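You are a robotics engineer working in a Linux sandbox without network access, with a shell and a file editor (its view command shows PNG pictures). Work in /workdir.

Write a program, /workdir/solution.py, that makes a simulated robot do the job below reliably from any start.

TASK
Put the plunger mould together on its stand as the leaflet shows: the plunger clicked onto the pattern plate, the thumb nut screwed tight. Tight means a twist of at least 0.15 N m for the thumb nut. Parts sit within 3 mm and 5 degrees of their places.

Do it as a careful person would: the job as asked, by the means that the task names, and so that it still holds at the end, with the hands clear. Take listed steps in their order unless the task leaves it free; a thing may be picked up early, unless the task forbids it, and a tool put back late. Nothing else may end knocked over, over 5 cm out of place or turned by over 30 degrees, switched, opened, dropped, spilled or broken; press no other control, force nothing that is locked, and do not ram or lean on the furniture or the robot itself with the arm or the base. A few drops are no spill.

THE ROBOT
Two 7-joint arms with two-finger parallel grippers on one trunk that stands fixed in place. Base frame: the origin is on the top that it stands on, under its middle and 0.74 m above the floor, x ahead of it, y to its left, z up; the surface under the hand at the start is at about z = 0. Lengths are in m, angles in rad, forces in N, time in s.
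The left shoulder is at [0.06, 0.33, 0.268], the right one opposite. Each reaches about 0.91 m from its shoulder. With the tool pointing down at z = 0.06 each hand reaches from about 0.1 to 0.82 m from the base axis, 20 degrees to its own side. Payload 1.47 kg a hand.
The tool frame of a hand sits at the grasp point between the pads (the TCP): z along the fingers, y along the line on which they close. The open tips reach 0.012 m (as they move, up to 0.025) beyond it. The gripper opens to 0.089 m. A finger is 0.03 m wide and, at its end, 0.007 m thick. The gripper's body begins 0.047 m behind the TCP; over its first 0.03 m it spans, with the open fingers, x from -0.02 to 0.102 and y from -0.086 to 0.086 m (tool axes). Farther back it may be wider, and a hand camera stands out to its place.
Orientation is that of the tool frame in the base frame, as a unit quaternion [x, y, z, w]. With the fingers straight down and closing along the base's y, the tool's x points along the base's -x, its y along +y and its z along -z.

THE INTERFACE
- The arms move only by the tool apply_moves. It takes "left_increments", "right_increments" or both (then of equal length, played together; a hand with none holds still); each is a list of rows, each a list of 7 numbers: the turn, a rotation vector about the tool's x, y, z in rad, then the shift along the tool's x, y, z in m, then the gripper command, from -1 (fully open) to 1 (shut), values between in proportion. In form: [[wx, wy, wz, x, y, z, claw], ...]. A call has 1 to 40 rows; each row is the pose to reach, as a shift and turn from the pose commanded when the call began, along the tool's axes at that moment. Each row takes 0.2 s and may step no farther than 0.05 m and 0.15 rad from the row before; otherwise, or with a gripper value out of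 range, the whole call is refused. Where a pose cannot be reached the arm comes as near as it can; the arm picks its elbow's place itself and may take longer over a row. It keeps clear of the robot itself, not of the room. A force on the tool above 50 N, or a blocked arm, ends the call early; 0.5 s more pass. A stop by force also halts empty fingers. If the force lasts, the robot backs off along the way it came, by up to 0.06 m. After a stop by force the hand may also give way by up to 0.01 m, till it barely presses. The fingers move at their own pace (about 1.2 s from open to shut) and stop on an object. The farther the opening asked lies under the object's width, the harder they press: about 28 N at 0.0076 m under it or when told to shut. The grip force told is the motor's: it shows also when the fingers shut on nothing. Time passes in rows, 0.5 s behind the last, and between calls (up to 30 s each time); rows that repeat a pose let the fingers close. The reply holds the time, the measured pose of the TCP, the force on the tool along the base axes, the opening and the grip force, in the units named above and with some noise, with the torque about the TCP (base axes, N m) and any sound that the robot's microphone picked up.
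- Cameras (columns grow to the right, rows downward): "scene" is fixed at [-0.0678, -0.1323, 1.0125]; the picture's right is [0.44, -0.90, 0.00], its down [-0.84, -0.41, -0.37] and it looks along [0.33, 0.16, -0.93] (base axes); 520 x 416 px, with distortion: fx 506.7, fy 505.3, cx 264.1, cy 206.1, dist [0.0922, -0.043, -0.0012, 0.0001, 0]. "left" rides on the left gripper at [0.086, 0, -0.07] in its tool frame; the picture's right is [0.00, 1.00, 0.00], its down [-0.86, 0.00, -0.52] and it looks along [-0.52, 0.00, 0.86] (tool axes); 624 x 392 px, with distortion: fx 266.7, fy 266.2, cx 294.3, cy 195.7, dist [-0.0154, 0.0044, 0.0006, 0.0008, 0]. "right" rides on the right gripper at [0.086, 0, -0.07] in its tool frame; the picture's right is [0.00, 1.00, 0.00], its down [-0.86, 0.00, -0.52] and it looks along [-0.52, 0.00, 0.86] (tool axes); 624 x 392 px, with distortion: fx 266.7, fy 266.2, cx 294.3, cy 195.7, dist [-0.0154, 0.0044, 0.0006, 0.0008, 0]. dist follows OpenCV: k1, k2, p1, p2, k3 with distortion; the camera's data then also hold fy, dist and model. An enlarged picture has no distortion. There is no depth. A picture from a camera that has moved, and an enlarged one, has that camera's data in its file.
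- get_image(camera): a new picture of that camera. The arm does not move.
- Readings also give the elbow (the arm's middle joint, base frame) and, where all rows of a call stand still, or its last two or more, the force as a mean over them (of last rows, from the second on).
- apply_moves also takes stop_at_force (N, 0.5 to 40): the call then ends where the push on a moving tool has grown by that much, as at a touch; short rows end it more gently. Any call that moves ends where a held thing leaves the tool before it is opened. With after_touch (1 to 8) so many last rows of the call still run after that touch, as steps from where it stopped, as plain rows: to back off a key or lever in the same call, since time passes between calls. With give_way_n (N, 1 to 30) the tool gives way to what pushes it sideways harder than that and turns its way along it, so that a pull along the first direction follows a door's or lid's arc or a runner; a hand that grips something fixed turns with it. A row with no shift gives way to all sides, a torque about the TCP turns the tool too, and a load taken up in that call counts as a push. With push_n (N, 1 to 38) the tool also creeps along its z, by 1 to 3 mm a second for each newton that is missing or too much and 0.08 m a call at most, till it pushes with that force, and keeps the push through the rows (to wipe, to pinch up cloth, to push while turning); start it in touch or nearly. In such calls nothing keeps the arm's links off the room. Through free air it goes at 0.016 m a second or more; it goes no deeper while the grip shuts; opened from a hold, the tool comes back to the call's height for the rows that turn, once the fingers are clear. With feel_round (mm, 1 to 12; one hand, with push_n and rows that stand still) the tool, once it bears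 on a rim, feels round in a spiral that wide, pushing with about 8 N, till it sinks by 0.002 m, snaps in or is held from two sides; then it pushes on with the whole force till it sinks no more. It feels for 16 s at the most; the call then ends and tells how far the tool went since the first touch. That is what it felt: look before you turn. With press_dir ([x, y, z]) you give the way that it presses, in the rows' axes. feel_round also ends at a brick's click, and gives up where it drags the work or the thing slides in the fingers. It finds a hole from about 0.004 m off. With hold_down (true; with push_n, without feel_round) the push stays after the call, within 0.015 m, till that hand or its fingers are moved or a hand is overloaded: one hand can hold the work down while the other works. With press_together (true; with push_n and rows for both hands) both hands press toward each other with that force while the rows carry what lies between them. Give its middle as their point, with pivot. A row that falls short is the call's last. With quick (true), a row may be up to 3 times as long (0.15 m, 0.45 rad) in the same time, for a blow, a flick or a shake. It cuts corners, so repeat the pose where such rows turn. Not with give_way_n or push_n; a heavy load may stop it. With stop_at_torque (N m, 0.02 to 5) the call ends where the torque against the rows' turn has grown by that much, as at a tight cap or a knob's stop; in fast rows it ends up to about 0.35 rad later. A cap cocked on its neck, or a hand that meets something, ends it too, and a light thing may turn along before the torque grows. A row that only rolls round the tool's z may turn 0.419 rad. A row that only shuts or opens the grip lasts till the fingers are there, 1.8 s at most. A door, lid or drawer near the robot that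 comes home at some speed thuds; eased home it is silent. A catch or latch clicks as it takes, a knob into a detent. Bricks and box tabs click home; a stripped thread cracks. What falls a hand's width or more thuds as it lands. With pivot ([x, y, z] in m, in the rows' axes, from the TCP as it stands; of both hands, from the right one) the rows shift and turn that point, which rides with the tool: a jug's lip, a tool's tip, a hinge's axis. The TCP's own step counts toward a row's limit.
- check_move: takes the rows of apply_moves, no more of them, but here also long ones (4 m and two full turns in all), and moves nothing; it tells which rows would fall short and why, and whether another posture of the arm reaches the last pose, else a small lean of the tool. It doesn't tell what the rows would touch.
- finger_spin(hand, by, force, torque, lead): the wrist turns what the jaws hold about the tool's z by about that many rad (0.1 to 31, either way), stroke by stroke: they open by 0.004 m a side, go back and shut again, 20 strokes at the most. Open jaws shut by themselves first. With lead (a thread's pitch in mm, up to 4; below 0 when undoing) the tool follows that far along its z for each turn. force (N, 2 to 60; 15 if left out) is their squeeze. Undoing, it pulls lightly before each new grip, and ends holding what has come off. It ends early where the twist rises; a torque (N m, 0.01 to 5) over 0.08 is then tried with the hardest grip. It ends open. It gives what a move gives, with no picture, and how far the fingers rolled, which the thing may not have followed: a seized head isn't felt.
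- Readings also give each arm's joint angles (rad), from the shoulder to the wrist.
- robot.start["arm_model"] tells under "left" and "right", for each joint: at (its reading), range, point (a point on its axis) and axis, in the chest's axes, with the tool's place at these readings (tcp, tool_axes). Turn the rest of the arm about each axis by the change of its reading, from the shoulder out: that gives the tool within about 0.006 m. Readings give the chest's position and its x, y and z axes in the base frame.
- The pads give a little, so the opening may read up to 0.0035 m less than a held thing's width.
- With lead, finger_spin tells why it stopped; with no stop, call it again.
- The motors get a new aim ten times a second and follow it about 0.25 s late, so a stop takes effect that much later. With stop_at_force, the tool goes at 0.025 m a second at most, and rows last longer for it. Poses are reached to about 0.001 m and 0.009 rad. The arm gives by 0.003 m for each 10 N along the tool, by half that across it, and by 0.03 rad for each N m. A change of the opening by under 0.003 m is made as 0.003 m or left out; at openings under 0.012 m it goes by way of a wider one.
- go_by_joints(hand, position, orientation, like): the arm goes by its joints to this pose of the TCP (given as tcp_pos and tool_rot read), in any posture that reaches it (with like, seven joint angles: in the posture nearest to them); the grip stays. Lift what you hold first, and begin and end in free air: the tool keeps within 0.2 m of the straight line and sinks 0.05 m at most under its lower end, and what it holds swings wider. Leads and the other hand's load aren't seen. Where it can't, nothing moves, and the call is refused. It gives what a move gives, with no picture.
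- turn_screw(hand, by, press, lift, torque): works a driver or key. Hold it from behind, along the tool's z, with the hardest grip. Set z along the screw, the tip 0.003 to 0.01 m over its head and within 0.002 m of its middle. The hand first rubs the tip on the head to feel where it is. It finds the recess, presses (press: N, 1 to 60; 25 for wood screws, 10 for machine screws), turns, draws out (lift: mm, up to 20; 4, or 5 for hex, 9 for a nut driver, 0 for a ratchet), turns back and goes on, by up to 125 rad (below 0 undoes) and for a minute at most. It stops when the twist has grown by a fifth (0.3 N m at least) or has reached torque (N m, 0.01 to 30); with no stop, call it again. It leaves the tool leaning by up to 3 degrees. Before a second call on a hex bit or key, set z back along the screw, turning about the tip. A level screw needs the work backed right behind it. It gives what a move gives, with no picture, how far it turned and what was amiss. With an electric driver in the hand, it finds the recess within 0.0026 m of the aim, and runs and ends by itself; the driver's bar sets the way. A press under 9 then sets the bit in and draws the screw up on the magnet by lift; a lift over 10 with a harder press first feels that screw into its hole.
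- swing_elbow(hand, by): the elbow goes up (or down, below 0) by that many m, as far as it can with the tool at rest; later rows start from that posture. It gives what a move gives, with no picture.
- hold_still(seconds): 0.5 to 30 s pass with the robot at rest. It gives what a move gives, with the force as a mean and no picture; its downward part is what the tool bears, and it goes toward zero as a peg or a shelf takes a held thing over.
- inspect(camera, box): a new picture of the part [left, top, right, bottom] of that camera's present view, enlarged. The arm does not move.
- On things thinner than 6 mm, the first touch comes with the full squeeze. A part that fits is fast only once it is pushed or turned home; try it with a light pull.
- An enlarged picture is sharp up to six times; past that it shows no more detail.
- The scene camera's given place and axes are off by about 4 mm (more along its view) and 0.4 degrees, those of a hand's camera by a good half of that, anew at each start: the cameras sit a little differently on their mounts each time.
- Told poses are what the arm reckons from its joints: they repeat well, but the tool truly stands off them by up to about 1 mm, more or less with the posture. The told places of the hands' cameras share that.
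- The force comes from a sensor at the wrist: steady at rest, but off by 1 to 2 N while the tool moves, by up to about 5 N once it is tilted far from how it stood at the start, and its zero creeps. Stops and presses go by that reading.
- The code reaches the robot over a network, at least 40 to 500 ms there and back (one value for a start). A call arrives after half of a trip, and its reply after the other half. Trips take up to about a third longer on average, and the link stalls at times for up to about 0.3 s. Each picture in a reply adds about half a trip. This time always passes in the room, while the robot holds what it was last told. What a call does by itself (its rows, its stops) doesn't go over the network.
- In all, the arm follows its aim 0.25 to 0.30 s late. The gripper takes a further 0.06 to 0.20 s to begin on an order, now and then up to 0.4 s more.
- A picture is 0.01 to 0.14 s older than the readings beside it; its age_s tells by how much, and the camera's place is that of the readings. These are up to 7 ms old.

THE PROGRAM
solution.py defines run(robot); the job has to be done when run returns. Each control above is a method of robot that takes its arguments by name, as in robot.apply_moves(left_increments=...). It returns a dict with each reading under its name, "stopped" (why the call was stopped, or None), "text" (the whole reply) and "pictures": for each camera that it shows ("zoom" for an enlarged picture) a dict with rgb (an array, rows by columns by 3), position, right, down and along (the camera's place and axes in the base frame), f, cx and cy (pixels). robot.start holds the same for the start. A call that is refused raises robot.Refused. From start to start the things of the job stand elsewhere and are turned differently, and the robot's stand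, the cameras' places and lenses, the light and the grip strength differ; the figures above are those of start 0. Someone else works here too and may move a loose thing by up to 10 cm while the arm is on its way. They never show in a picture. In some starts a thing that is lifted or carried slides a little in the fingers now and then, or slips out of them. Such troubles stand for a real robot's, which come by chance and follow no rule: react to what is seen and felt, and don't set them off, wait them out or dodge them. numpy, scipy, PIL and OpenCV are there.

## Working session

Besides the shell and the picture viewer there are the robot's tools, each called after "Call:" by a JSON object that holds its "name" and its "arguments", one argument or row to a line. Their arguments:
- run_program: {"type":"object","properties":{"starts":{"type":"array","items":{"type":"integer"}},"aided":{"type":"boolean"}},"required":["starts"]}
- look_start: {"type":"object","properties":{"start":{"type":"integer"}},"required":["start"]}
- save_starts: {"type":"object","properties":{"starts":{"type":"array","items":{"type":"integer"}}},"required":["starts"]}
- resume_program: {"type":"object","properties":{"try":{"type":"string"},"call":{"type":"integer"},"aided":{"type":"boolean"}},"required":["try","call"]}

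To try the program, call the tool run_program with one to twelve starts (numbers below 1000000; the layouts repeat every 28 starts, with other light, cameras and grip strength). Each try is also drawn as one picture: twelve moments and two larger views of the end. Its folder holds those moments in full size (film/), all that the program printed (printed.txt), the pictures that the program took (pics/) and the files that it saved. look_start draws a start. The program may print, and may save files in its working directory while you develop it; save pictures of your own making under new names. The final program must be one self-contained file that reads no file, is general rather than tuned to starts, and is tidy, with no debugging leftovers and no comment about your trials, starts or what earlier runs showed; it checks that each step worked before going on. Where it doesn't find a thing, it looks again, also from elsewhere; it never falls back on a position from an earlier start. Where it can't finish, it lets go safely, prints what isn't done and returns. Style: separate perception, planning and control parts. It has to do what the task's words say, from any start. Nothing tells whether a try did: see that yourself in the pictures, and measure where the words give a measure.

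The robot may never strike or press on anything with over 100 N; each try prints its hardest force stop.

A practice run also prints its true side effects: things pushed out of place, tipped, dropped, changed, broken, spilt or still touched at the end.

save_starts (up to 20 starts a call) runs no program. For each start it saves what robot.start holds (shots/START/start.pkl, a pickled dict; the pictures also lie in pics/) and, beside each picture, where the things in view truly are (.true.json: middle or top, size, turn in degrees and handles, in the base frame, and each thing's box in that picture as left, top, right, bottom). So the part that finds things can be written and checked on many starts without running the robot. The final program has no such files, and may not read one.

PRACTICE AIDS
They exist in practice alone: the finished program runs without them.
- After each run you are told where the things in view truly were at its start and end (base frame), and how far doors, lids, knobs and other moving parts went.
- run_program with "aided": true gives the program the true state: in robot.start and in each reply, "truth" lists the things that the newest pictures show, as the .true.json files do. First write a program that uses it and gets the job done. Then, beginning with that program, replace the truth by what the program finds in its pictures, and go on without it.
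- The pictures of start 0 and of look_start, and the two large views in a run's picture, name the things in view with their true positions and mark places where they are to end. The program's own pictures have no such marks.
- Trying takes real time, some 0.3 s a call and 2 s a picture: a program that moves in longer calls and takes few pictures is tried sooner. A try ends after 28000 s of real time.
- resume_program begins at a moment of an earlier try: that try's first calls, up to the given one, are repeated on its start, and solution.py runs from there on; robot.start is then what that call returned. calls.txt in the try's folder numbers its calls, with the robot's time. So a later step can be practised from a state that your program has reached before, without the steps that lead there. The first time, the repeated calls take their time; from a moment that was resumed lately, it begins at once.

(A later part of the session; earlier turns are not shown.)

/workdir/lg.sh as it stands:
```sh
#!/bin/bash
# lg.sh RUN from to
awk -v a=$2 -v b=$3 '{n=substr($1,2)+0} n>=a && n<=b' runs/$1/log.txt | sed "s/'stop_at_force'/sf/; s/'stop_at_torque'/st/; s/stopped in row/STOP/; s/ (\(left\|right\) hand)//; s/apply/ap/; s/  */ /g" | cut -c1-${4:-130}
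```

```bash
cd /workdir; cat src/35_plan.py src/40_sites.py
```

```text
NO_BALLS = np.zeros((0, 4))

def balls_along(capsules, spacing):
    return np.array([(*point, radius) for a, b, radius in capsules
                     for point in np.linspace(a, b, 1 + int(np.ceil(norm(np.subtract(a, b)) / (spacing * radius))))])


def balls_of(thing):
    """Balls (x, y, z, radius) that fill a thing."""
    kind = thing.kind
    if kind.sides:
        size = min(kind.sides[1], 0.013)
        balls = [(x, y, kind.height / 2, 1.15 * size) for x in np.linspace(size - kind.sides[0], kind.sides[0] - size, 5)
                 for y in np.unique(np.linspace(size - kind.sides[1], kind.sides[1] - size, 3))]
    else:
        balls = []
        for (radius, low), (_, high) in itertools.pairwise(kind.outline):
            size = min(radius, max((high - low) / 2, 0.007))
            if high - low > 0.003:
                heights = np.linspace(low, high, 2 * int(np.ceil((high - low) / size / 1.5)) + 1)[1::2]
                count = 1 if size > 0.9 * radius else int(np.ceil(4 * (radius - size) / size)) + 3
                balls += [(*point, size) for height in heights for point in circle(radius - size, height, count)]
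    balls = np.array(balls)
    return np.c_[carry(thing.frame, balls[:, :3]), balls[:, 3]]


def posts_of(thing):
    """Upright cylinders (x, y, radius, top) on the table that cover a thing."""
    if thing.kind.sides or 0.3 < thing.tilt < np.pi - 0.3:
        top = 0.03 if thing.kind is BLOCK else 0
        return [(x, y, radius, max(z + radius, top)) for x, y, z, radius in balls_of(thing)]
    return [(*piece.mean(0)[:2], norm(piece[:, :2] - piece.mean(0)[:2]).max(), piece[:, 2].max()) for piece in thing.pieces()]


def gaps_between(centres, radii, balls):
    """The least gap of each stack of balls (n, k, 3) to the other balls."""
    square = np.sum(centres ** 2, -1)[..., None] + np.sum(balls[:, :3] ** 2, -1) - 2 * centres @ balls[:, :3].T
    return (np.sqrt(np.maximum(square, 0)) - radii[:, None] - balls[:, 3]).min((1, 2))


class Room:
    """Tells how clear postures of one arm are, with its opening and load, of all that it must not touch."""

    def __init__(self, chain, table, things, gap=FULL_GAP, load=None, other_arm=NO_BALLS):
        self.chain, self.table = chain, table
        self.posts = np.array([post for thing in things for post in posts_of(thing)] + [(0, 0, 0, 0)])
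        load_balls = NO_BALLS if load is None else balls_of(load)
        self.tool_balls = np.vstack([HAND_BODY, finger_balls(gap), load_balls])
        other_foot = chain.foot * (1, -1, 1)
        column = [(other_foot, other_foot + 0.14 * Z, 0.086), (other_foot + 0.2 * Z, other_foot + 0.28 * Z, 0.07)]
        self.robot = np.vstack([balls_along(MAST, 0.9) + (0, 0, 0, 0.008), other_arm, balls_along(column, 0.5)])
        links = np.r_[chain.ball_links, np.full(len(self.tool_balls), 7)]
        self.moving = links >= 2
        self.bulky = np.arange(len(links)) < len(chain.ball_links) + len(HAND_BODY)
        # The robot keeps its own parts farther from itself than a load has to stay.
        self.leeway = 0.012 * (np.arange(len(links)) >= len(links) - len(load_balls))
        self.pairs = np.nonzero((links[None] - links[:, None] >= 3) & (links[None] >= 5))
        self.pair_berths = np.array([0.037, 0.016, 0.016, 0.008, 0.008])[links[self.pairs[0]]] - self.leeway[self.pairs[1]]

    def gaps(self, joints):
        """For postures (n, 7): the gaps to spare toward the things, toward the table top, and toward all else."""
        if len(joints) > 200:
            return np.concatenate([self.gaps(part) for part in np.array_split(joints, len(joints) // 100)], 1)
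        centres, radii = self.chain.balls(joints, self.tool_balls)
        a, b = self.pairs
        rest = [(norm(centres[:, a] - centres[:, b]) - radii[a] - radii[b] - self.pair_berths).min(1)]
        centres, radii, bulky = centres[:, self.moving], radii[self.moving], self.bulky[self.moving]
        rest += [gaps_between(centres, radii - self.leeway[self.moving], self.robot)]
        rest += [(self.table.easel_distance(centres) - radii).min(1) - 0.015]
        rest += [(distance + (0.01 if wall else 0.2) - centres @ normal - radii).min(1) for normal, distance, wall in self.table.edges]
        rest += [(centres[..., 2] - radii)[:, bulky].min(1) - 0.006]
        aside = np.hypot(centres[..., :1] - self.posts[:, 0], centres[..., 1:2] - self.posts[:, 1]) - self.posts[:, 2]
        over = centres[..., 2:] - self.posts[:, 3]
        things = (np.hypot(np.maximum(aside, 0), np.maximum(over, 0)).min(2) - radii - 0.004 * bulky).min(1) - 0.002
        return np.array([things, (centres[..., 2] - radii).min(1), np.min(rest, 0)])

    def travel_gap(self, joints):
        """The gap to spare on the move, when the table and its things get a wider berth."""
        return (self.gaps(joints) - [[0.012], [0.025], [0]]).min(0)

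    def clear_between(self, a, b, least):
        centres, _ = self.chain.balls(np.linspace(a, b, 5), self.tool_balls)
        steps = 2 + int(norm(np.diff(centres, axis=0)).max(1).sum() / 0.012)
        postures = np.linspace(a, b, steps + 1)[1:-1]
        return self.travel_gap(postures[steps // 2 % 6::6] if steps > 12 else postures).min() >= least and (
            steps <= 12 or self.travel_gap(postures).min() >= least)


def joint_distance(a, b):
    return norm((a - b) * (1, 1, 0.8, 0.8, 0.6, 0.6, 0.25))


@functools.cache
def resting_postures(chain):
    """Postures with the hand high and pointing down, all round the arm's foot."""
    spots = [shift(chain.foot + reach * heading(bearing) + height * Z) @ turn(Z * bearing) @ turn(Y * np.pi)
             for reach in (0.22, 0.3, 0.4) for bearing in np.radians(np.arange(-160, 161, 20)) for height in (0.22, 0.32, 0.45)]
    _, joints = chain.postures(np.array(spots), (0, -0.1, 0.1))
    return joints[chain.slack(joints) > 0.15]


def find_path(room, start, goal, resting, random):
    """Postures from start to goal with clear straight joint moves between them, or None."""
    chain = room.chain
    ends = np.array([start, goal])
    if room.gaps(ends[1:]).min() < -0.002:
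        return None
    allowed = np.minimum(room.travel_gap(ends) - 0.002, 0)
    lifted, reached = chain.solve(np.concatenate([shift(Z * rise) @ chain.tool(ends) for rise in (0.04, 0.08, 0.14, 0.2)]),
                                  np.tile(ends, (4, 1)))
    lifted = lifted[reached]
    rolled = [np.c_[lifted[:, :6], np.full(len(lifted), end[6])] for end in ends]
    for count in (0, 40, 150, 400):
        share = random.random((2 * count, 1))
        between = start + share * (goal - start)
        loose = between[:count] + random.normal(size=(count, 7)) * random.uniform(0.1, 0.8, (count, 1))
        high = np.c_[resting[random.integers(len(resting), size=count), :6], between[count:, 6]]
        nodes = np.vstack([lifted, *rolled, loose, high])
        nodes = np.vstack([ends, nodes[(chain.slack(nodes) > 0.05) & (room.travel_gap(nodes) > 0.01)]])
        lengths = joint_distance(nodes[:, None], nodes[None]) + 0.15
        checked = set()
        while len(checked) < 30 + 2 * count:
            _, before = dijkstra(lengths, indices=1, return_predecessors=True)
            if before[0] < 0:
                break
            route = [0]
            while route[-1] != 1:
                route.append(before[route[-1]])
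            for a, b in itertools.pairwise(route):
                if (a, b) not in checked:
                    checked.add((a, b))
                    if not room.clear_between(nodes[a], nodes[b], min(allowed[0] * (a == 0), allowed[1] * (b == 1))):
                        lengths[a, b] = lengths[b, a] = 0
                        break
            else:
                return nodes[route]
    return None


@dataclass(frozen=True)
class Grip:
    """A way to take a part between the pads, which close across its axis."""
    slant: float        # degrees between the fingers and its axis; below 0 the camera is toward its top
    height: float       # the point on its axis that the pads take
    width: float
    cost: float = 0.0
    by_ends: bool = False       # a bar is taken by its ends
    along: float = 0.0          # how far the pads stay back from its middle

    @property
    def opening(self):
        return min(self.width + 0.016, FULL_GAP)

    def tool_in_part(self, part):
        """The tool's pose in the part's frame, with the fingers' lower corner just off the table."""
        tilt = part.rest
        lean = wrap(np.radians(abs(self.slant)) - tilt)
        room = place_of(part.kind.resting((0, 0), 0, tilt))[2] + self.height * np.cos(tilt) - 0.002
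        across = np.clip(0.5 * room / max(abs(np.sin(lean)), 1e-6), 0.0045, 0.015)
        inset = min((room - across * abs(np.sin(lean))) / max(np.cos(lean), 0.1), 0.014)
        flip = 1 if self.slant >= 0 else -1
        pads = shift([-flip * np.sign(lean) * (0.015 - across), 0, inset - finger_reach(self.width)])
        return (shift([-self.along, 0, self.height]) @ turn(Z * np.pi / 2 * self.by_ends)
                @ turn(Y * (np.pi - np.radians(abs(self.slant)))) @ turn(Z * np.pi * (flip < 0)) @ pads)

    def load(self, part):
        """The part in the tool frame, when taken as it rests."""
        return Thing(part.kind, inverse(self.tool_in_part(part)))


def grips(height, width, *slants, cost=0.0, **of_bar):
    """Grips at the slants to either side, dearer in the order given."""
    return tuple(Grip(side * slant, height, width, cost + 0.8 * rank, **of_bar)
                 for rank, slant in enumerate(slants) for side in ((1, -1) if slant else (1,)))


# The grips that put a part on the mould, and further ones that only move it or stand it up.
FITTING_GRIPS = {
    PLATE: grips(0.008, 0.047, 0, 12, 22), PLUNGER: grips(0.06, 0.010, 0), BARREL: (Grip(30, 0.056, 0.055), Grip(-30, 0.056, 0.055, 1.5)),
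    SPRING: grips(0.036, 0.0156, 0, 15, 30), COLLAR: grips(0.007, 0.024, 0, 12, 22), HANDLE: grips(0.009, 0.022, 0),
    NUT: grips(0.014, 0.0265, 0)}
MOVING_GRIPS = {
    STAND: grips(0.038, 0.045, 0, 20, 40),
    PLATE: grips(0.008, 0.047, 32, 42) + grips(0.008, 0.047, 25, cost=2.0, along=0.007),
    PLUNGER: grips(0.05, 0.010, 47, 65, 80, 102, 125) + grips(0.072, 0.010, 58, cost=1.0),
    BARREL: grips(0.056, 0.055, 0) + grips(0.045, 0.055, 45, 65), SPRING: grips(0.03, 0.0156, 45, 65),
    COLLAR: grips(0.007, 0.024, 32, 42) + grips(0.007, 0.024, 25, cost=2.0, along=0.006),
    NUT: grips(0.012, 0.0265, 15, 30, 42) + grips(0.012, 0.0265, 32, cost=2.0, along=0.009),
    HANDLE: (grips(0.009, 0.022, 15, 30) + grips(0.009, 0.022, 0, 20, 40, cost=0.5, along=0.028)
             + grips(0.008, 0.079, 10, 22, 36, cost=1.0, by_ends=True))}
GRIPS = {kind: FITTING_GRIPS.get(kind, ()) + further for kind, further in MOVING_GRIPS.items()}
YAWS = np.radians(np.arange(0, 360, 15))
NUDGE = 0.04            # how far the stand may be set aside
STROKE = np.pi / 2      # how far the wrist rolls at a time to turn the nut, or at most to match the handle to its square


def turns_of(part):
    """The part in each yaw that looks the same and leaves the same side up."""
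    count = 2 if part.kind.sides else 24 if part.rest in (UPRIGHT, UPSIDE_DOWN) else 1
    return [Thing(part.kind, part.frame @ turn(Z * 2 * np.pi * k / count)) for k in range(count)]


def layings(kind, spot, tilt):
    """The ways, other than its turns, in which a part can rest at a spot with a tilt."""
    count, span = (4, np.pi) if kind.sides else (1, 0) if tilt in (UPRIGHT, UPSIDE_DOWN) else (8, 2 * np.pi)
    return [Thing(kind, kind.resting(spot, span * k / count, tilt)) for k in range(count)]


def looking_at(tool, point, sight):
    """The tool's pose, shifted so that the point lies at sight in its frame."""
    return pose(tool[:3, :3], point - tool[:3, :3] @ sight)


def placing(load, goal, tool):
    """The tool's pose that has the load, given in its frame, at the goal. A round load's yaw is left as in tool."""
    if load.kind.sides:
        return goal.frame @ inverse(load.frame)
    tool = turn(np.cross(axis_of(tool @ load.frame), axis_of(goal.frame))) @ tool
    return shift(goal.middle - load.moved(tool).middle) @ tool


def corners_of(thing):
    return np.concatenate(thing.pieces())


def line_to_part(part, tool, lift):
    """The poses to look at a part from, to hover over it and to take it."""
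    nearest = ((corners_of(part) - part.middle) @ axis_of(tool)).min()
    look = looking_at(tool, part.middle, np.array([0.005, 0, 0.07 - nearest]))
    look[2, 3] = max(look[2, 3], tool[2, 3] + lift + 0.02)
    return np.array([look, shift(Z * lift) @ tool, tool])


def line_to_seat(part, tool, top, gap):
    """The poses to look past the load at the mould's top from, to hover over it and to let go of the part."""
    load = carry(inverse(tool), corners_of(part)) - place_of(CAMERA)
    depth = load[:, 2].max() + 0.04
    sight = place_of(CAMERA) + (max(np.max(load[:, 0] / load[:, 2]) * depth + 0.03, -0.05), 0, depth)
    fingertips = carry(tool, [(x, 0, finger_reach(gap)) for x in (-0.015, 0.015)])[:, 2].min()
    seat = place_of(part.frame)[2]
    rise = max(top[2] + 0.012 - seat, max(top[2], seat + part.kind.height) + 0.016 - fingertips)
    return np.array([looking_at(tool, top, sight), shift(Z * rise) @ tool, tool])


def line_to_handle(handle, slant):
    """The poses in which a hand comes up to the handle's end from the side, and holds it clear of the nut."""
    lean = np.radians(abs(slant))
    corner = np.array([-0.016, 0, HANDLE.height - 0.001 - 0.014 / np.tan(lean)])
    flip = 1 if slant > 0 else -1
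    tool = (handle.frame @ shift(corner) @ turn(Y * (np.pi - lean)) @ turn(Z * np.pi * (flip < 0))
            @ shift([flip * 0.015, 0, -finger_reach(0.022)]))
    back = handle.frame[:3, 0] * -1
    return np.array([shift(0.065 * back + 0.015 * Z) @ tool, shift(0.03 * back) @ tool, tool])


@dataclass(frozen=True, eq=False)
class Site:
    """A line of tool poses to a part, the first to look from and the last to act at, and the postures along it."""
    hand: str
    part: Thing
    poses: np.ndarray
    postures: np.ndarray
    cost: float


def follow_lines(lines, travel_room, leg_rooms, now, roll):
    """The ways in which an arm can follow lines of poses (n, 3, 4, 4): (index of the line, postures, cost).

    Each of the two legs has its room. At the end the wrist rolls on by roll.
    """
    chain = travel_room.chain
    index, joints = chain.postures(lines[:, 0])
    keep = chain.slack(joints) > 0.06
    if keep.any():
        keep[keep] = travel_room.travel_gap(joints[keep]) > 0
    index, trail = index[keep], joints[keep][:, None]
    cost = 0.15 * joint_distance(trail[:, 0], now)
    worst = np.ones((3, len(index)))
    stops = [(room, lines[:, leg] + share * (lines[:, leg + 1] - lines[:, leg]))
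             for leg, room in enumerate(leg_rooms) for share in (1 / 3, 2 / 3, 1)]
    stops += [(leg_rooms[-1], lines[:, -1] @ turn(Z * angle)) for angle in np.linspace(0, roll, 1 + int(np.ceil(roll / 0.4)))[1:]]
< truncated lines 284-352 >
...rozen=True)
class Transfer:
    """One hand takes a part at one site and leaves it at another: on the mould, or on the table for now."""
    grip: Grip
    pick: Site
    drop: Site
    final: bool

    @property
    def cost(self):
        return self.grip.cost + self.pick.cost + self.drop.cost


def other(hand):
    return HANDS[hand == HANDS[0]]


def cheapest(options):
    return min(options, key=lambda option: option.cost, default=None)


class Planner:
    """Chooses hands, grips, sites and paths."""
    EASY = 6.0      # a transfer that costs no more is taken without looking for a way by the table

    def __init__(self, bodies, world):
        self.bodies, self.world = bodies, world
        self.resting = {hand: resting_postures(body.chain) for hand, body in bodies.items()}
        self.random = np.random.default_rng(0)
        self.failed = []        # sites at which something went wrong

    # ---- Paths ----

    def room(self, hand, other_arm=None):
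        """The room of an arm as it is, beside the other arm as that is or beside the given balls."""
        body = self.bodies[hand]
        other_arm = self.bodies[other(hand)].berth() if other_arm is None else other_arm
        return Room(body.chain, self.world.table, self.world.things(), body.gap, body.load, other_arm)

    def path(self, hand, goal):
        """Postures that lead an arm to a goal, past the other arm; or None."""
        return find_path(self.room(hand), self.bodies[hand].joints, goal, self.resting[hand], self.random)

    def retreats(self, hand, postures):
        """Postures in which an arm is out of the way of the other arm's postures, the nearest first."""
        body, busy = self.bodies[hand], self.bodies[other(hand)]
        if gaps_between(body.balls()[None, :, :3], body.balls()[:, 3], busy.balls(postures))[0] > 0.07:
            return [body.joints]
        options = np.array([body.joints] + [np.r_[joints[:6], roll] for joints in self.resting[hand] for roll in (-1.6, 1.6)])
        gap = self.room(hand, busy.berth(postures)).travel_gap(options)
        gap = np.where(self.room(hand).travel_gap(options) > 0, gap, -1)
        cost = joint_distance(options, body.joints) - 40 * np.minimum(gap, 0.06)
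        return [options[i] for i in np.argsort(cost) if gap[i] > 0][:12:3]

    def lookouts(self, hand):
        """High postures over the table, in a random order, in which the wrist can roll all the way round."""
        postures = self.random.permutation(self.resting[hand])
        places = place_of(self.bodies[hand].chain.tool(postures))
        over = (places[:, 2] > 0.3) & (places[:, 0] > 0.15) & (self.world.table.beyond(places) < -0.1)
        return (joints for joints in postures[over] if self.can_roll(hand, joints))

    def can_roll(self, hand, joints):
        return self.room(hand).travel_gap(np.array([np.r_[joints[:6], roll] for roll in np.linspace(-3, 3, 13)])).min() > 0

    def is_clear(self, hand):
        """Whether a hand is clear of the table and its things."""
        things, top, _ = self.room(hand).gaps(self.bodies[hand].joints[None])
        return things[0] > 0.008 and top[0] > 0.02

    # ---- Sites ----

    def sites(self, hand, parts, lines, gap, touched, load=None, roll=0.0, partner=None):
        """The sites at which a hand can work along one of the lines to the parts, the easiest first.

        The partner is the other arm, if that works right beside it.
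        """
        def room(without, carried, other_arm):
            things = [thing for thing in self.world.things() if thing.kind not in without]
            return Room(self.bodies[hand].chain, self.world.table, things, gap, carried, other_arm)

        wide, narrow = (partner.berth(), partner.berth(hand=0.008, fingers=False)) if partner else (NO_BALLS, NO_BALLS)
        ways = follow_lines(np.array(lines), room([parts[0].kind], load, wide), (room(touched, load, narrow), room(touched, None, narrow)),
                            self.bodies[hand].joints, roll)
        failed = [site.postures[-1] for site in self.failed if site.hand == hand]
        return sorted((Site(hand, parts[i], lines[i], trail, cost + sum(2.5 * (joint_distance(trail, joints).min() < 0.3) for joints in failed))
                       for i, trail, cost in ways), key=lambda site: site.cost)

    def part_sites(self, hand, parts, load, grip):
        """Where a hand has one of the parts in its fingers as the load: to take it from there, or to put it there."""
        touched = (load.kind, *self.world.mould) if self.world.is_over_mould(parts[0]) else (load.kind,)
        lines = [line_to_part(part, part.frame @ inverse(load.frame), self.world.lift(part)) for part in parts]
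        return self.sites(hand, parts, lines, grip.opening, touched, load)

    def picks(self, part, ways):
        """The best site for each of the ways (hand, grip) that can take a part: (grip, site), the easiest first."""
        found = [(grip, site) for hand, grip in ways if abs(np.radians(abs(grip.slant)) - part.rest) < 1.1
                 for site in self.part_sites(hand, turns_of(part), grip.load(part), grip)[:1]]
        return sorted(found, key=lambda pick: pick[0].cost + pick[1].cost)

    def seats(self, kind):
        """The best site for each way (hand, grip) that can put a part on the mould."""
        found, parts = {}, [self.world.seated(kind, yaw) for yaw in YAWS]
        for hand, grip in itertools.product(HANDS, FITTING_GRIPS[kind]):
            load = grip.load(parts[0])
            lines = [line_to_seat(part, part.frame @ inverse(load.frame), self.world.top(), grip.opening) for part in parts]
            for site in self.sites(hand, parts, lines, grip.opening, (kind, *self.world.mould), load, STROKE * (kind in (HANDLE, NUT)))[:1]:
                found[hand, grip] = site
        return found

    def viewpoint(self, kind):
        """A site from which a hand sees a part on the mould, however high it hangs there."""
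        picks = self.picks(Thing(kind, shift(self.world.top())), itertools.product(HANDS, GRIPS[kind]))
        if not picks:
            raise Trouble("no hand can look at the mould")
        return picks[0]

    # ---- Moving parts ----

    def free_spots(self, kind, tilt, hands):
        """Places on the table with room for a part, the handiest for the hands first."""
        spots = np.array([(x, y, 0) for x in np.arange(0.0, 0.62, 0.02) for y in np.arange(-0.6, 0.6, 0.02)])
        posts = np.array([post for thing in self.world.things() if thing.kind is not kind for post in posts_of(thing)]
                         + [(0, 0, 0.1, 1)] + [(*body.chain.foot[:2], 0.12, 1) for body in self.bodies.values()])
        room = np.min([(norm(spots[:, None, :2] - posts[:, :2]) - posts[:, 2] - 0.3 * np.minimum(posts[:, 3], 0.1)).min(1),
                       self.world.table.easel_distance(spots) - 0.04, -self.world.table.beyond(spots) - 0.08], 0)
        room -= norm(corners_of(Thing(kind, kind.resting((0, 0), 0, tilt)))[:, :2]).max()
        cost = sum((norm(spots - self.bodies[hand].chain.foot) - 0.36) ** 2 for hand in hands) * 10 - 6 * np.minimum(room, 0.07)
        chosen = []
        for i in np.argsort(cost):
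            if room[i] > 0.012 and all(norm(spots[i] - spot) > 0.07 for spot in chosen):
                chosen.append(spots[i])
        return chosen[:10]

    def relay(self, part, picks, tilt, hands, onward_cost):
        """The best way to put a part down elsewhere with a tilt, counting what it costs to go on from there: (cost, way)."""
        best = (np.inf, None)
        for rank, spot in enumerate(self.free_spots(part.kind, tilt, hands) if picks else ()):
            for there in layings(part.kind, spot, tilt):
                if best[1] and (rank > 3 or best[0] < 2 * self.EASY):
                    return best
                ways = [Transfer(grip, pick, drop, False) for grip, pick in picks[:6] if abs(np.radians(abs(grip.slant)) - tilt) < 1.45
                        for drop in self.part_sites(pick.hand, turns_of(there), grip.load(part), grip)[:1]]
                if ways:
                    best = min(best, (cheapest(ways).cost + onward_cost(there), cheapest(ways)), key=lambda found: found[0])
        return best

    def transfer(self, part):
        """The next move that brings a part nearer to the mould.

        That is onto the mould if a hand can do that easily; else upright to where one can; else lying to where it can be
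        stood up; else it is a neighbour's move out of the way.
        """
        kind = part.kind
        seats = self.seats(kind)
        if not seats:
            raise Trouble(f"no hand can bring the {kind.name} to the mould")

        def fitting(thing):
            return cheapest(Transfer(grip, pick, seats[pick.hand, grip], True) for grip, pick in self.picks(thing, seats))

        def standing_cost(thing):
            ways = [(hand, grip) for hand in HANDS for grip in GRIPS[kind] if abs(grip.slant) <= 65]
            return min((grip.cost + pick.cost for grip, pick in self.picks(thing, ways)), default=np.inf)

        direct = fitting(part) if part.rest == UPRIGHT else None
        if direct and direct.cost < self.EASY:
            return direct
        picks = self.picks(part, itertools.product(HANDS, GRIPS[kind]))
        hands = [min(seats, key=lambda way: seats[way].cost + way[1].cost)[0]] + [pick.hand for _, pick in picks[:1]]
        cost, move = self.relay(part, picks, UPRIGHT, hands, lambda there: getattr(fitting(there), "cost", np.inf))
        if direct and direct.cost < cost + 2:
            return direct
        if not move and part.rest != UPRIGHT:
            move = self.relay(part, picks, min(kind.tilts, key=lambda tilt: abs(tilt - LYING)), hands, standing_cost)[1]
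        move = move or self.clearing(part)
        if not move:
            raise Trouble(f"no hand can take the {kind.name}")
        return move

    def clearing(self, part):
        """A move that takes the nearest other part away from one that is hemmed in, or None."""
        others = [thing for thing in self.world.loose.values() if thing.kind in PARTS and thing.kind is not part.kind]
        for thing in sorted(others, key=lambda thing: norm(thing.middle - part.middle)):
            if norm(thing.middle - part.middle) < 0.12:
                picks = self.picks(thing, itertools.product(HANDS, GRIPS[thing.kind]))
                move = self.relay(thing, picks, thing.rest, HANDS, lambda there: 100 * (norm(there.middle - part.middle) < 0.15))[1]
                if move:
                    return move
        return None

    def aside(self, hand, grip):
        """A site at which a hand can put its load down."""
        body = self.bodies[hand]
        kind, lean = body.load.kind, body.load.moved(body.chain.tool(body.joints)).tilt
        for tilt in sorted(kind.tilts, key=lambda rest: abs(rest - lean)):
            for spot in self.free_spots(kind, tilt, [hand]):
                for site in self.part_sites(hand, [part for there in layings(kind, spot, tilt) for part in turns_of(there)], body.load, grip)[:1]:
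                    return site
        raise Trouble(f"there is no room to put the {kind.name} down")

    # ---- Screwing ----

    def tightening(self, handle_yaw):
        """The sites of the hand that holds the handle and of the one that turns the nut; the handle may turn for them."""
        grip = FITTING_GRIPS[NUT][0]
        nuts = turns_of(self.world.seated(NUT))
        lines = [line_to_part(nut, nut.frame @ grip.tool_in_part(nut), 0.03) for nut in nuts]
        handles = [self.world.seated(HANDLE, handle_yaw + yaw) for yaw in YAWS]
        holds = [replace(site, cost=site.cost + dear + 0.3 * (abs(wrap(site.part.yaw - handle_yaw, np.pi)) > 0.01))
                 for hand in HANDS if self.sites(other(hand), nuts, lines, grip.opening, self.world.mould, None, STROKE)
                 for slant, dear in ((90, 0.1), (75, 0), (60, 0.3), (-90, 1))
                 for site in self.sites(hand, handles, [line_to_handle(handle, slant) for handle in handles], 0.04, self.world.mould)[:12]]
        best_cost, best, tried = np.inf, None, []
        for hold in sorted(holds, key=lambda site: site.cost):
            if hold.cost > best_cost - 1 or len(tried) > (15 if best else 60):
                break
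            if any(hold.hand == site.hand and joint_distance(hold.postures[-1], site.postures[-1]) < 0.35 for site in tried):
                continue
            tried.append(hold)
            holder = replace(self.bodies[hold.hand], joints=hold.postures[-1], gap=0.03, load=None)
            for twist in self.sites(other(hold.hand), nuts, lines, grip.opening, self.world.mould, None, STROKE, holder)[:1]:
                if hold.cost + twist.cost < best_cost:
                    best_cost, best = hold.cost + twist.cost, (hold, twist)
        if best is None:
            raise Trouble("the two hands cannot reach the handle and the nut together")
        return best

    # ---- The stand's place ----

    def workload(self, stand):
        """How hard it is to build the mould on a stand that stands so."""
        fixed = {kind: thing for kind, thing in self.world.loose.items() if kind not in PARTS}
        trial, cost = Planner(self.bodies, World(self.world.table, fixed, {STAND: stand})), 0.0
        for kind in PARTS:
            cost += min((site.cost for site in trial.seats(kind).values()), default=np.inf)
            if cost == np.inf:
                return cost
            trial.world.mould[kind] = trial.world.seated(kind)
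        try:
            return cost + sum(site.cost for site in trial.tightening(0.0))
        except Trouble:
            return np.inf

    def stand_shift(self):
        """A way to set the empty stand a little aside, unturned, if that makes the work much easier: (grip, site, shift)."""
        stand = self.world.mould[STAND]
        least, best = self.workload(stand) - 2.0, None
        if least < 1.8 * self.EASY:
            return None
        posts = np.array([post for thing in self.world.loose.values() for post in posts_of(thing)] + [(0, 0, 0.06, 1)]
                         + [(*body.chain.foot[:2], 0.07, 1) for body in self.bodies.values()])
        picks = [(grip, site) for hand in HANDS for grip in GRIPS[STAND] for site in self.part_sites(hand, turns_of(stand), grip.load(stand), grip)[:40:4]]
        for by in (NUDGE * heading(bearing) for bearing in YAWS[::2]):
            there = stand.moved(shift(by))
            room = np.min(norm(there.middle[:2] - posts[:, :2]) - posts[:, 2]) - STAND.radius
            cost = self.workload(there) + 60 * max(0.03 - room, 0) if room > 0.005 else np.inf
            for grip, site in sorted(picks, key=lambda pick: pick[0].cost + pick[1].cost):
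                if cost < least and self.part_sites(site.hand, [site.part.moved(shift(by))], grip.load(stand), grip):
                    least, best = cost, (grip, site, by)
        return best
```

```bash
cd /workdir; ./lg.sh 035_start2 50 53 250; ./lg.sh 035_start2 380 390 200; ./lg.sh 035_start2 462 470 200;  grep "STOCK\|PLAN pattern" runs/035_start2/log.txt | cut -c1-150 | head -20; sed -n 48,54p runs/035_start2/calls.txt; ls runs/035_start2 runs/035_start2/film
```

```text
[50 95] r ap 2 p [187.8 289.4 89.6] F [ 0.4 0. -0.5] T [1. 7. 1.] g 46.5
[51 98] r go_by 0 p [431.1 -5.2 144.7] F [-0.2 -0.2 -0.3] T [ 2. -3. 0.] g 46.5 dq 0.02
[52 99] r go_by 0 p [ 414.4 -354.2 229.2] F [-0.5 0. -0.8] T [-4. -2. 3.] g 20.8 dq 0.02 heard: thud stopped: the held thing left the tool; the commanded pose is now the measured one
[52 99] TROUBLE the pattern plate slipped out of the fingers
[53 101] r ap 1 p [ 415. -354.8 229.3] F [-0.6 0. -0.6] T [-4. -5. 3.] g 36.5
[380 921] r ap 1 p [215.7 65.8 76.4] F [0.4 0.3 2.6] T [ 8. -2. 0.] g 46.7
[381 922] r ap 1 p [214.9 64.5 76.6] F [-0.4 -0.3 0.9] T [8. 1. 0.] g 46.7
[381 922] TROUBLE the pattern plate does not go on
[382 923] r ap 2 p [215.8 64. 106.3] F [-0.2 -0.7 0.1] T [10. -1. -1.] g 46.7
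[383 925] r go_by 0 p [ 390.9 -147.1 82.9] F [-0.5 -0.5 -0.2] T [ 9. -4. 0.] g 46.5 dq 0.10
[384 927] r go_by 0 p [ 404. -379.1 89.8] F [-0.1 -0.5 0. ] T [ 7. 0. -1.] g 45.5 dq 0.06
[386 928] held pattern plate share 0.27 NONE
[387 929] r ap 2 p [ 404.5 -378.7 86.4] F [-0.5 -0.2 0. ] T [ 3. -5. 0.] g 0.0 STOP 1: the held thing left the tool; the commanded pose is now the measured one
[387 929] TROUBLE the pattern plate slipped out of the fingers
[388 930] r ap 1 p [ 405. -378.6 86.7] F [-0.1 -0.5 0.1] T [ 9. 0. -1.] g 16.0
[389 933] l go_by 0 p [347.8 300.5 413.1] F [ 0.7 -0.4 -1.2] T [ 7. 13. 0.] g 88.7 dq 0.05
[390 936] l go_by 0 p [401. 251.2 367.3] F [ 0.6 -0.5 -0.8] T [10. 11. -1.] g 88.7 dq 0.03
[462 1121] r ap 1 p [219. 65.4 77.6] F [-0.9 0.5 2.6] T [ 9. -2. 0.] g 46.7
[463 1122] r ap 1 p [219.5 64.4 77.7] F [-0.4 -0.1 0.9] T [ 6. -6. 0.] g 46.7
[463 1122] TROUBLE the pattern plate does not go on
[464 1123] r ap 2 p [220. 64.7 106.9] F [-0.4 -0.4 -0.3] T [ 7. -5. 0.] g 46.7
[465 1125] r go_by 0 p [349.8 -96. 75.7] F [-0.7 -0.2 -0.2] T [ 3. -8. 1.] g 46.7 dq 0.03
[466 1126] r go_by 0 p [ 406.5 -256.6 113.5] F [-0.9 -0.3 -0.1] T [ 5. -11. 2.] g 46.7 dq 0.04
[467 1128] r go_by 0 p [ 401.4 -379.5 169.8] F [-0.4 -0.4 0. ] T [ 5. -4. -1.] g 14.5 dq 0.01 heard: thud stopped: the held thing left the tool; the commanded pose is now the measured one
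[467 1128] TROUBLE the pattern plate slipped out of the fingers
[468 1130] r ap 1 p [ 401.4 -379.4 169.7] F [-0.3 -0.5 -0.1] T [ 8. -3. -1.] g 30.0
[469 1131] l go_by 0 p [380.3 266.3 346.9] F [ 1. 0. -1.2] T [ 0. 16. -2.] g 88.7 dq 0.01
[470 1133] l go_by 0 p [319.8 306. 353.8] F [ 1. -0.2 -1.1] T [ 5. 17. -3.] g 88.7 dq 0.02
[18 22] STOCK peg block: err 8 true [280. -60.  14.] tilt 0;
[18 22] PLAN pattern plate right 30 0.3 0.2 [180. -20.  37.]
[41 74] PLAN pattern plate right 25 2.9 0.8 [ 400.  -380.     9.7]
[76 137] STOCK pattern plate: err 10 true [ 458. -543.   10.] tilt 180; peg block: err 8 true [280. -60.  14.] tilt 0;
[76 137] PLAN pattern plate right 0 0.2 0.2 final
[163 350] STOCK peg block: err 9 true [280. -60.  14.] tilt 0;
[163 350] PLAN pattern plate right 0 0.4 0.2 final
[244 555] STOCK peg block: err 9 true [280. -60.  14.] tilt 0;
[244 555] PLAN pattern plate right 0 0.4 0.2 final
[331 765] STOCK peg block: err 8 true [280. -60.  14.] tilt 0;
[331 765] PLAN pattern plate right 0 0.5 0.3 final
[413 967] STOCK peg block: err 8 true [280. -60.  14.] tilt 0;
[413 967] PLAN pattern plate right 0 0.4 0.4 final
[492 1162] STOCK peg block: err 8 true [280. -60.  14.] tilt 0;
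[492 1162] PLAN pattern plate right 0 1.0 0.4 final
[988 1866] STOCK peg block: err 8 true [280. -60.  14.] tilt 0;
[1254 2195] STOCK peg block: err 8 true [280. -60.  14.] tilt 0;
[1517 2510] STOCK peg block: err 9 true [280. -60.  14.] tilt 0;
48 92.3 s apply_moves
49 93.5 s apply_moves
50 94.8 s apply_moves
51 97.5 s go_by_joints
52 99.1 s go_by_joints
53 101.4 s apply_moves
54 104.0 s go_by_joints
runs/035_start2:
calls.txt
film
film.png
log.txt
pics
printed.txt
rec.pkl
solution.py

runs/035_start2/film:
00_0s.png
01_65s.png
02_122s.png
03_210s.png
04_367s.png
05_605s.png
06_1015s.png
07_1260s.png
08_1559s.png
09_1918s.png
10_2360s.png
11_2801s.png
```

```bash
cd /workdir; sed -n 140,212p src/40_sites.py; cat src/27_measure.py
```

```text
    cost = 0.15 * joint_distance(trail[:, 0], now)
    worst = np.ones((3, len(index)))
    stops = [(room, lines[:, leg] + share * (lines[:, leg + 1] - lines[:, leg]))
             for leg, room in enumerate(leg_rooms) for share in (1 / 3, 2 / 3, 1)]
    stops += [(leg_rooms[-1], lines[:, -1] @ turn(Z * angle)) for angle in np.linspace(0, roll, 1 + int(np.ceil(roll / 0.4)))[1:]]
    for room, targets in stops:
        if not len(index):
            return []
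        joints, reached = chain.solve(targets[index], trail[:, -1], rounds=5)
        things, top, rest = room.gaps(joints)
        slack, stride = chain.slack(joints), joint_distance(joints, trail[:, -1])
        keep = reached & (things > 0) & (top > -0.002) & (rest > 0) & (slack > 0.02) & (stride < 0.45)
        worst = np.minimum(worst, [things / 0.012, rest / 0.05, slack / 0.6])[:, keep]
        index, trail, cost = index[keep], np.concatenate([trail, joints[:, None]], 1)[keep], (cost + 2 * stride ** 2)[keep]
    cost = cost + 3 * ((1 - worst) ** 2).sum(0) + 3 * (worst[2] < 0.16) + 0.15 * np.abs(trail[:, -1, 4]) + 0.3 * (np.abs(trail[:, -1, 5]) < 0.25)
    return list(zip(index, trail, cost))


@dataclass(eq=False)
class Body:
    """An arm as it stands."""
    chain: Chain
    joints: np.ndarray
    gap: float
    load: Thing = None      # in the tool frame

    def balls(self, joints=None, fingers=True):
        """Balls (x, y, z, radius) that fill it, as it stands or in all the given postures."""
        tool_balls = [HAND_BODY] + [finger_balls(self.gap)] * fingers + ([balls_of(self.load)] if self.load else [])
        centres, radii = self.chain.balls(np.atleast_2d(self.joints if joints is None else joints), np.vstack(tool_balls))
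        return np.c_[centres.reshape(-1, 3), np.tile(radii, len(centres))]

    def berth(self, joints=None, hand=0.02, fingers=True):
        """Its balls, grown by what the other arm has to keep away from its links and from its hand."""
        balls = self.balls(joints, fingers).reshape(1 if joints is None else len(joints), -1, 4)
        balls[..., 3] += np.where(np.arange(balls.shape[1]) < len(self.chain.ball_links), 0.03, hand)
        return balls.reshape(-1, 4)


@dataclass(eq=False)
class World:
    """What stands where: the loose things, and the stand with the parts put on it so far; both by their kind."""
    table: Table
    loose: dict
    mould: dict

    def things(self):
        return [*self.loose.values(), *self.mould.values()]

    def top(self):
        """The highest point on the mould's axis."""
        highest = max(self.mould.values(), key=lambda part: part.top[2])
        return highest.top

    def shift_mould(self, by, but=None):
        self.mould = {kind: part if kind is but else part.moved(shift(by)) for kind, part in self.mould.items()}

    def off_centre(self):
        """How far the parts stand aside of the stand's axis."""
        return (self.top() - self.mould[STAND].top) * (1, 1, 0)

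    def is_over_mould(self, part):
        return bool(self.mould) and part.frame[2, 3] > 0.01 and norm((part.middle - self.top())[:2]) < 0.02

    def lift(self, part):
        """How far a part has to go straight up to be free."""
        return max(0.04, self.top()[2] + 0.015 - part.frame[2, 3]) if self.is_over_mould(part) else 0.04

    def seated(self, kind, yaw=0.0):
        """A part where it belongs."""
        return Thing(kind, shift([*self.top()[:2], SEAT[kind]]) @ turn(Z * yaw))




# Edges of an open finger in the tool frame, with y counted from its pad (mm).
FINGER_EDGES = (((15.1, 2.5, 11.2), (15.1, 6, 11.2)), ((11.1, -.12, 11.27), (-9.9, -.08, 11.27)),
                ((-12.9, -.63, 7.3), (-12.9, -.67, -15.7)), ((15.1, 7.35, 9.3), (15.1, 7.37, .3)))
GOOD_FIT = 0.5


def camera_mount(pictures, gap):
    """Where a hand's camera truly sits, from the open fingers in pictures with different backgrounds."""
    edges = np.array(FINGER_EDGES) / 1000 + Y * gap / 2
    edges = np.r_[edges, edges * (1, -1, 1)]
    points = np.concatenate([np.linspace(a, b, 12) for a, b in edges])
    ways = np.repeat(unit(edges[:, 1] - edges[:, 0]), 12, 0)
    brightest = Picture({**pictures[0], "rgb": np.max([data["rgb"] for data in pictures], 0) + 100.0}, CAMERA)
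    starts = np.arange(-0.0105, 0.011, 0.0015)[:, None] * np.r_[unit(Z * 0.012 - place_of(CAMERA)), 0, 0, 0]
    motion, share = fit_edges(Slopes(brightest), lambda motion: (carry(motion, points), ways @ motion[:3, :3].T),
                              shift(Z * 0.012), np.array([0.004] * 3 + [0.002] * 3), 0.008, starts)
    return inverse(motion) @ CAMERA if share > 0.7 else CAMERA


def steps(axis, values):
    """Starts for a fit that differ in one of its six figures."""
    return np.outer(values, np.eye(6)[axis])


def measure_resting(picture, part, blockers):
    """A part on the table, or None if it is not about there."""
    turns = part.kind.sides or part.rest not in (UPRIGHT, UPSIDE_DOWN)
    starts = steps(5, (0, -0.08, 0.08, -0.16, 0.16) if turns else (0, -0.2, 0.2, 0.4) if part.kind.lobes else (0,))
    doubts = (0.01, 0.01, 0.0005, 0.003, 0.003, 0.2 if turns or part.kind.lobes else 0)
    motion, share = measure(picture, [part], blockers, shift(part.middle), doubts, 0.013, starts)
    return part.moved(motion) if share > GOOD_FIT else None


def measure_held(picture, part, tool, gap, blockers):
    """A part between the pads, where it may have slid or swung; or None."""
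    pads = tool @ shift(Z * (finger_reach(gap) - 0.01))
    starts = np.r_[steps(4, (0, -0.1, 0.1, -0.2, 0.2)), steps(2, (0.004, 0.008))]
    doubts = (0.004, 0.0005, 0.004, 0.004, 0.03, 0.004)
    motion, share = measure(picture, [part], blockers + finger_blocks(tool, gap), pads, doubts, 0.008, starts)
    return part.moved(motion) if share > GOOD_FIT else None


def measure_mould(picture, parts, blockers, reach):
    """How far parts of the mould stand aside of where they were thought to be, or None."""
    top = max((part.top for part in parts), key=lambda point: point[2])
    motion, share = measure(picture, parts, blockers, shift(top), (0.01, 0.01, 0.0005, 0.003, 0.003, 0), reach)
    return (carry(motion, [top])[0] - top) * (1, 1, 0) if share > GOOD_FIT else None


def measure_height(picture, part, blockers, rise, any_yaw=False):
    """A part on the mould's axis at the height at which it sits, up to rise over the given one; or None."""
    doubts = (0.0007, 0.0007, 0.01, 0.01, 0.01, 0.1 if part.kind.sides or part.kind.lobes else 0)
    yaws = np.arange(0, np.pi, 0.09) if any_yaw and part.kind.sides else (0,)
    starts = np.reshape(steps(2, np.arange(0, rise + 0.001, 0.003))[:, None] + steps(5, yaws), (-1, 6))
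    motion, share = measure(picture, [part], blockers, shift(part.middle), doubts, 0.002, starts)
    return part.moved(motion) if share > GOOD_FIT else None


def measure_hanging(picture, part, blockers):
    """A part that hangs on the mould, or None if it is not about there."""
    doubts = (0.001, 0.001, 0.003, 0.02, 0.02, 0.1 if part.kind.sides else 0)
    motion, share = measure(picture, [part], blockers, shift(part.middle), doubts, 0.004)
    return part.moved(motion) if share > GOOD_FIT else None


def measure_yaw(picture, part, blockers, period):
    """A bar or the square shank as it is turned about the mould's axis, or None."""
    motion, share = measure(picture, [part], blockers, shift(part.middle), (0.001, 0.001, 0.0005, 0.003, 0.003, 0.2), 0.001,
                            steps(5, np.linspace(-period / 2, period / 2, round(period / 0.09), endpoint=False)))
    return part.moved(motion) if share > GOOD_FIT else None
```

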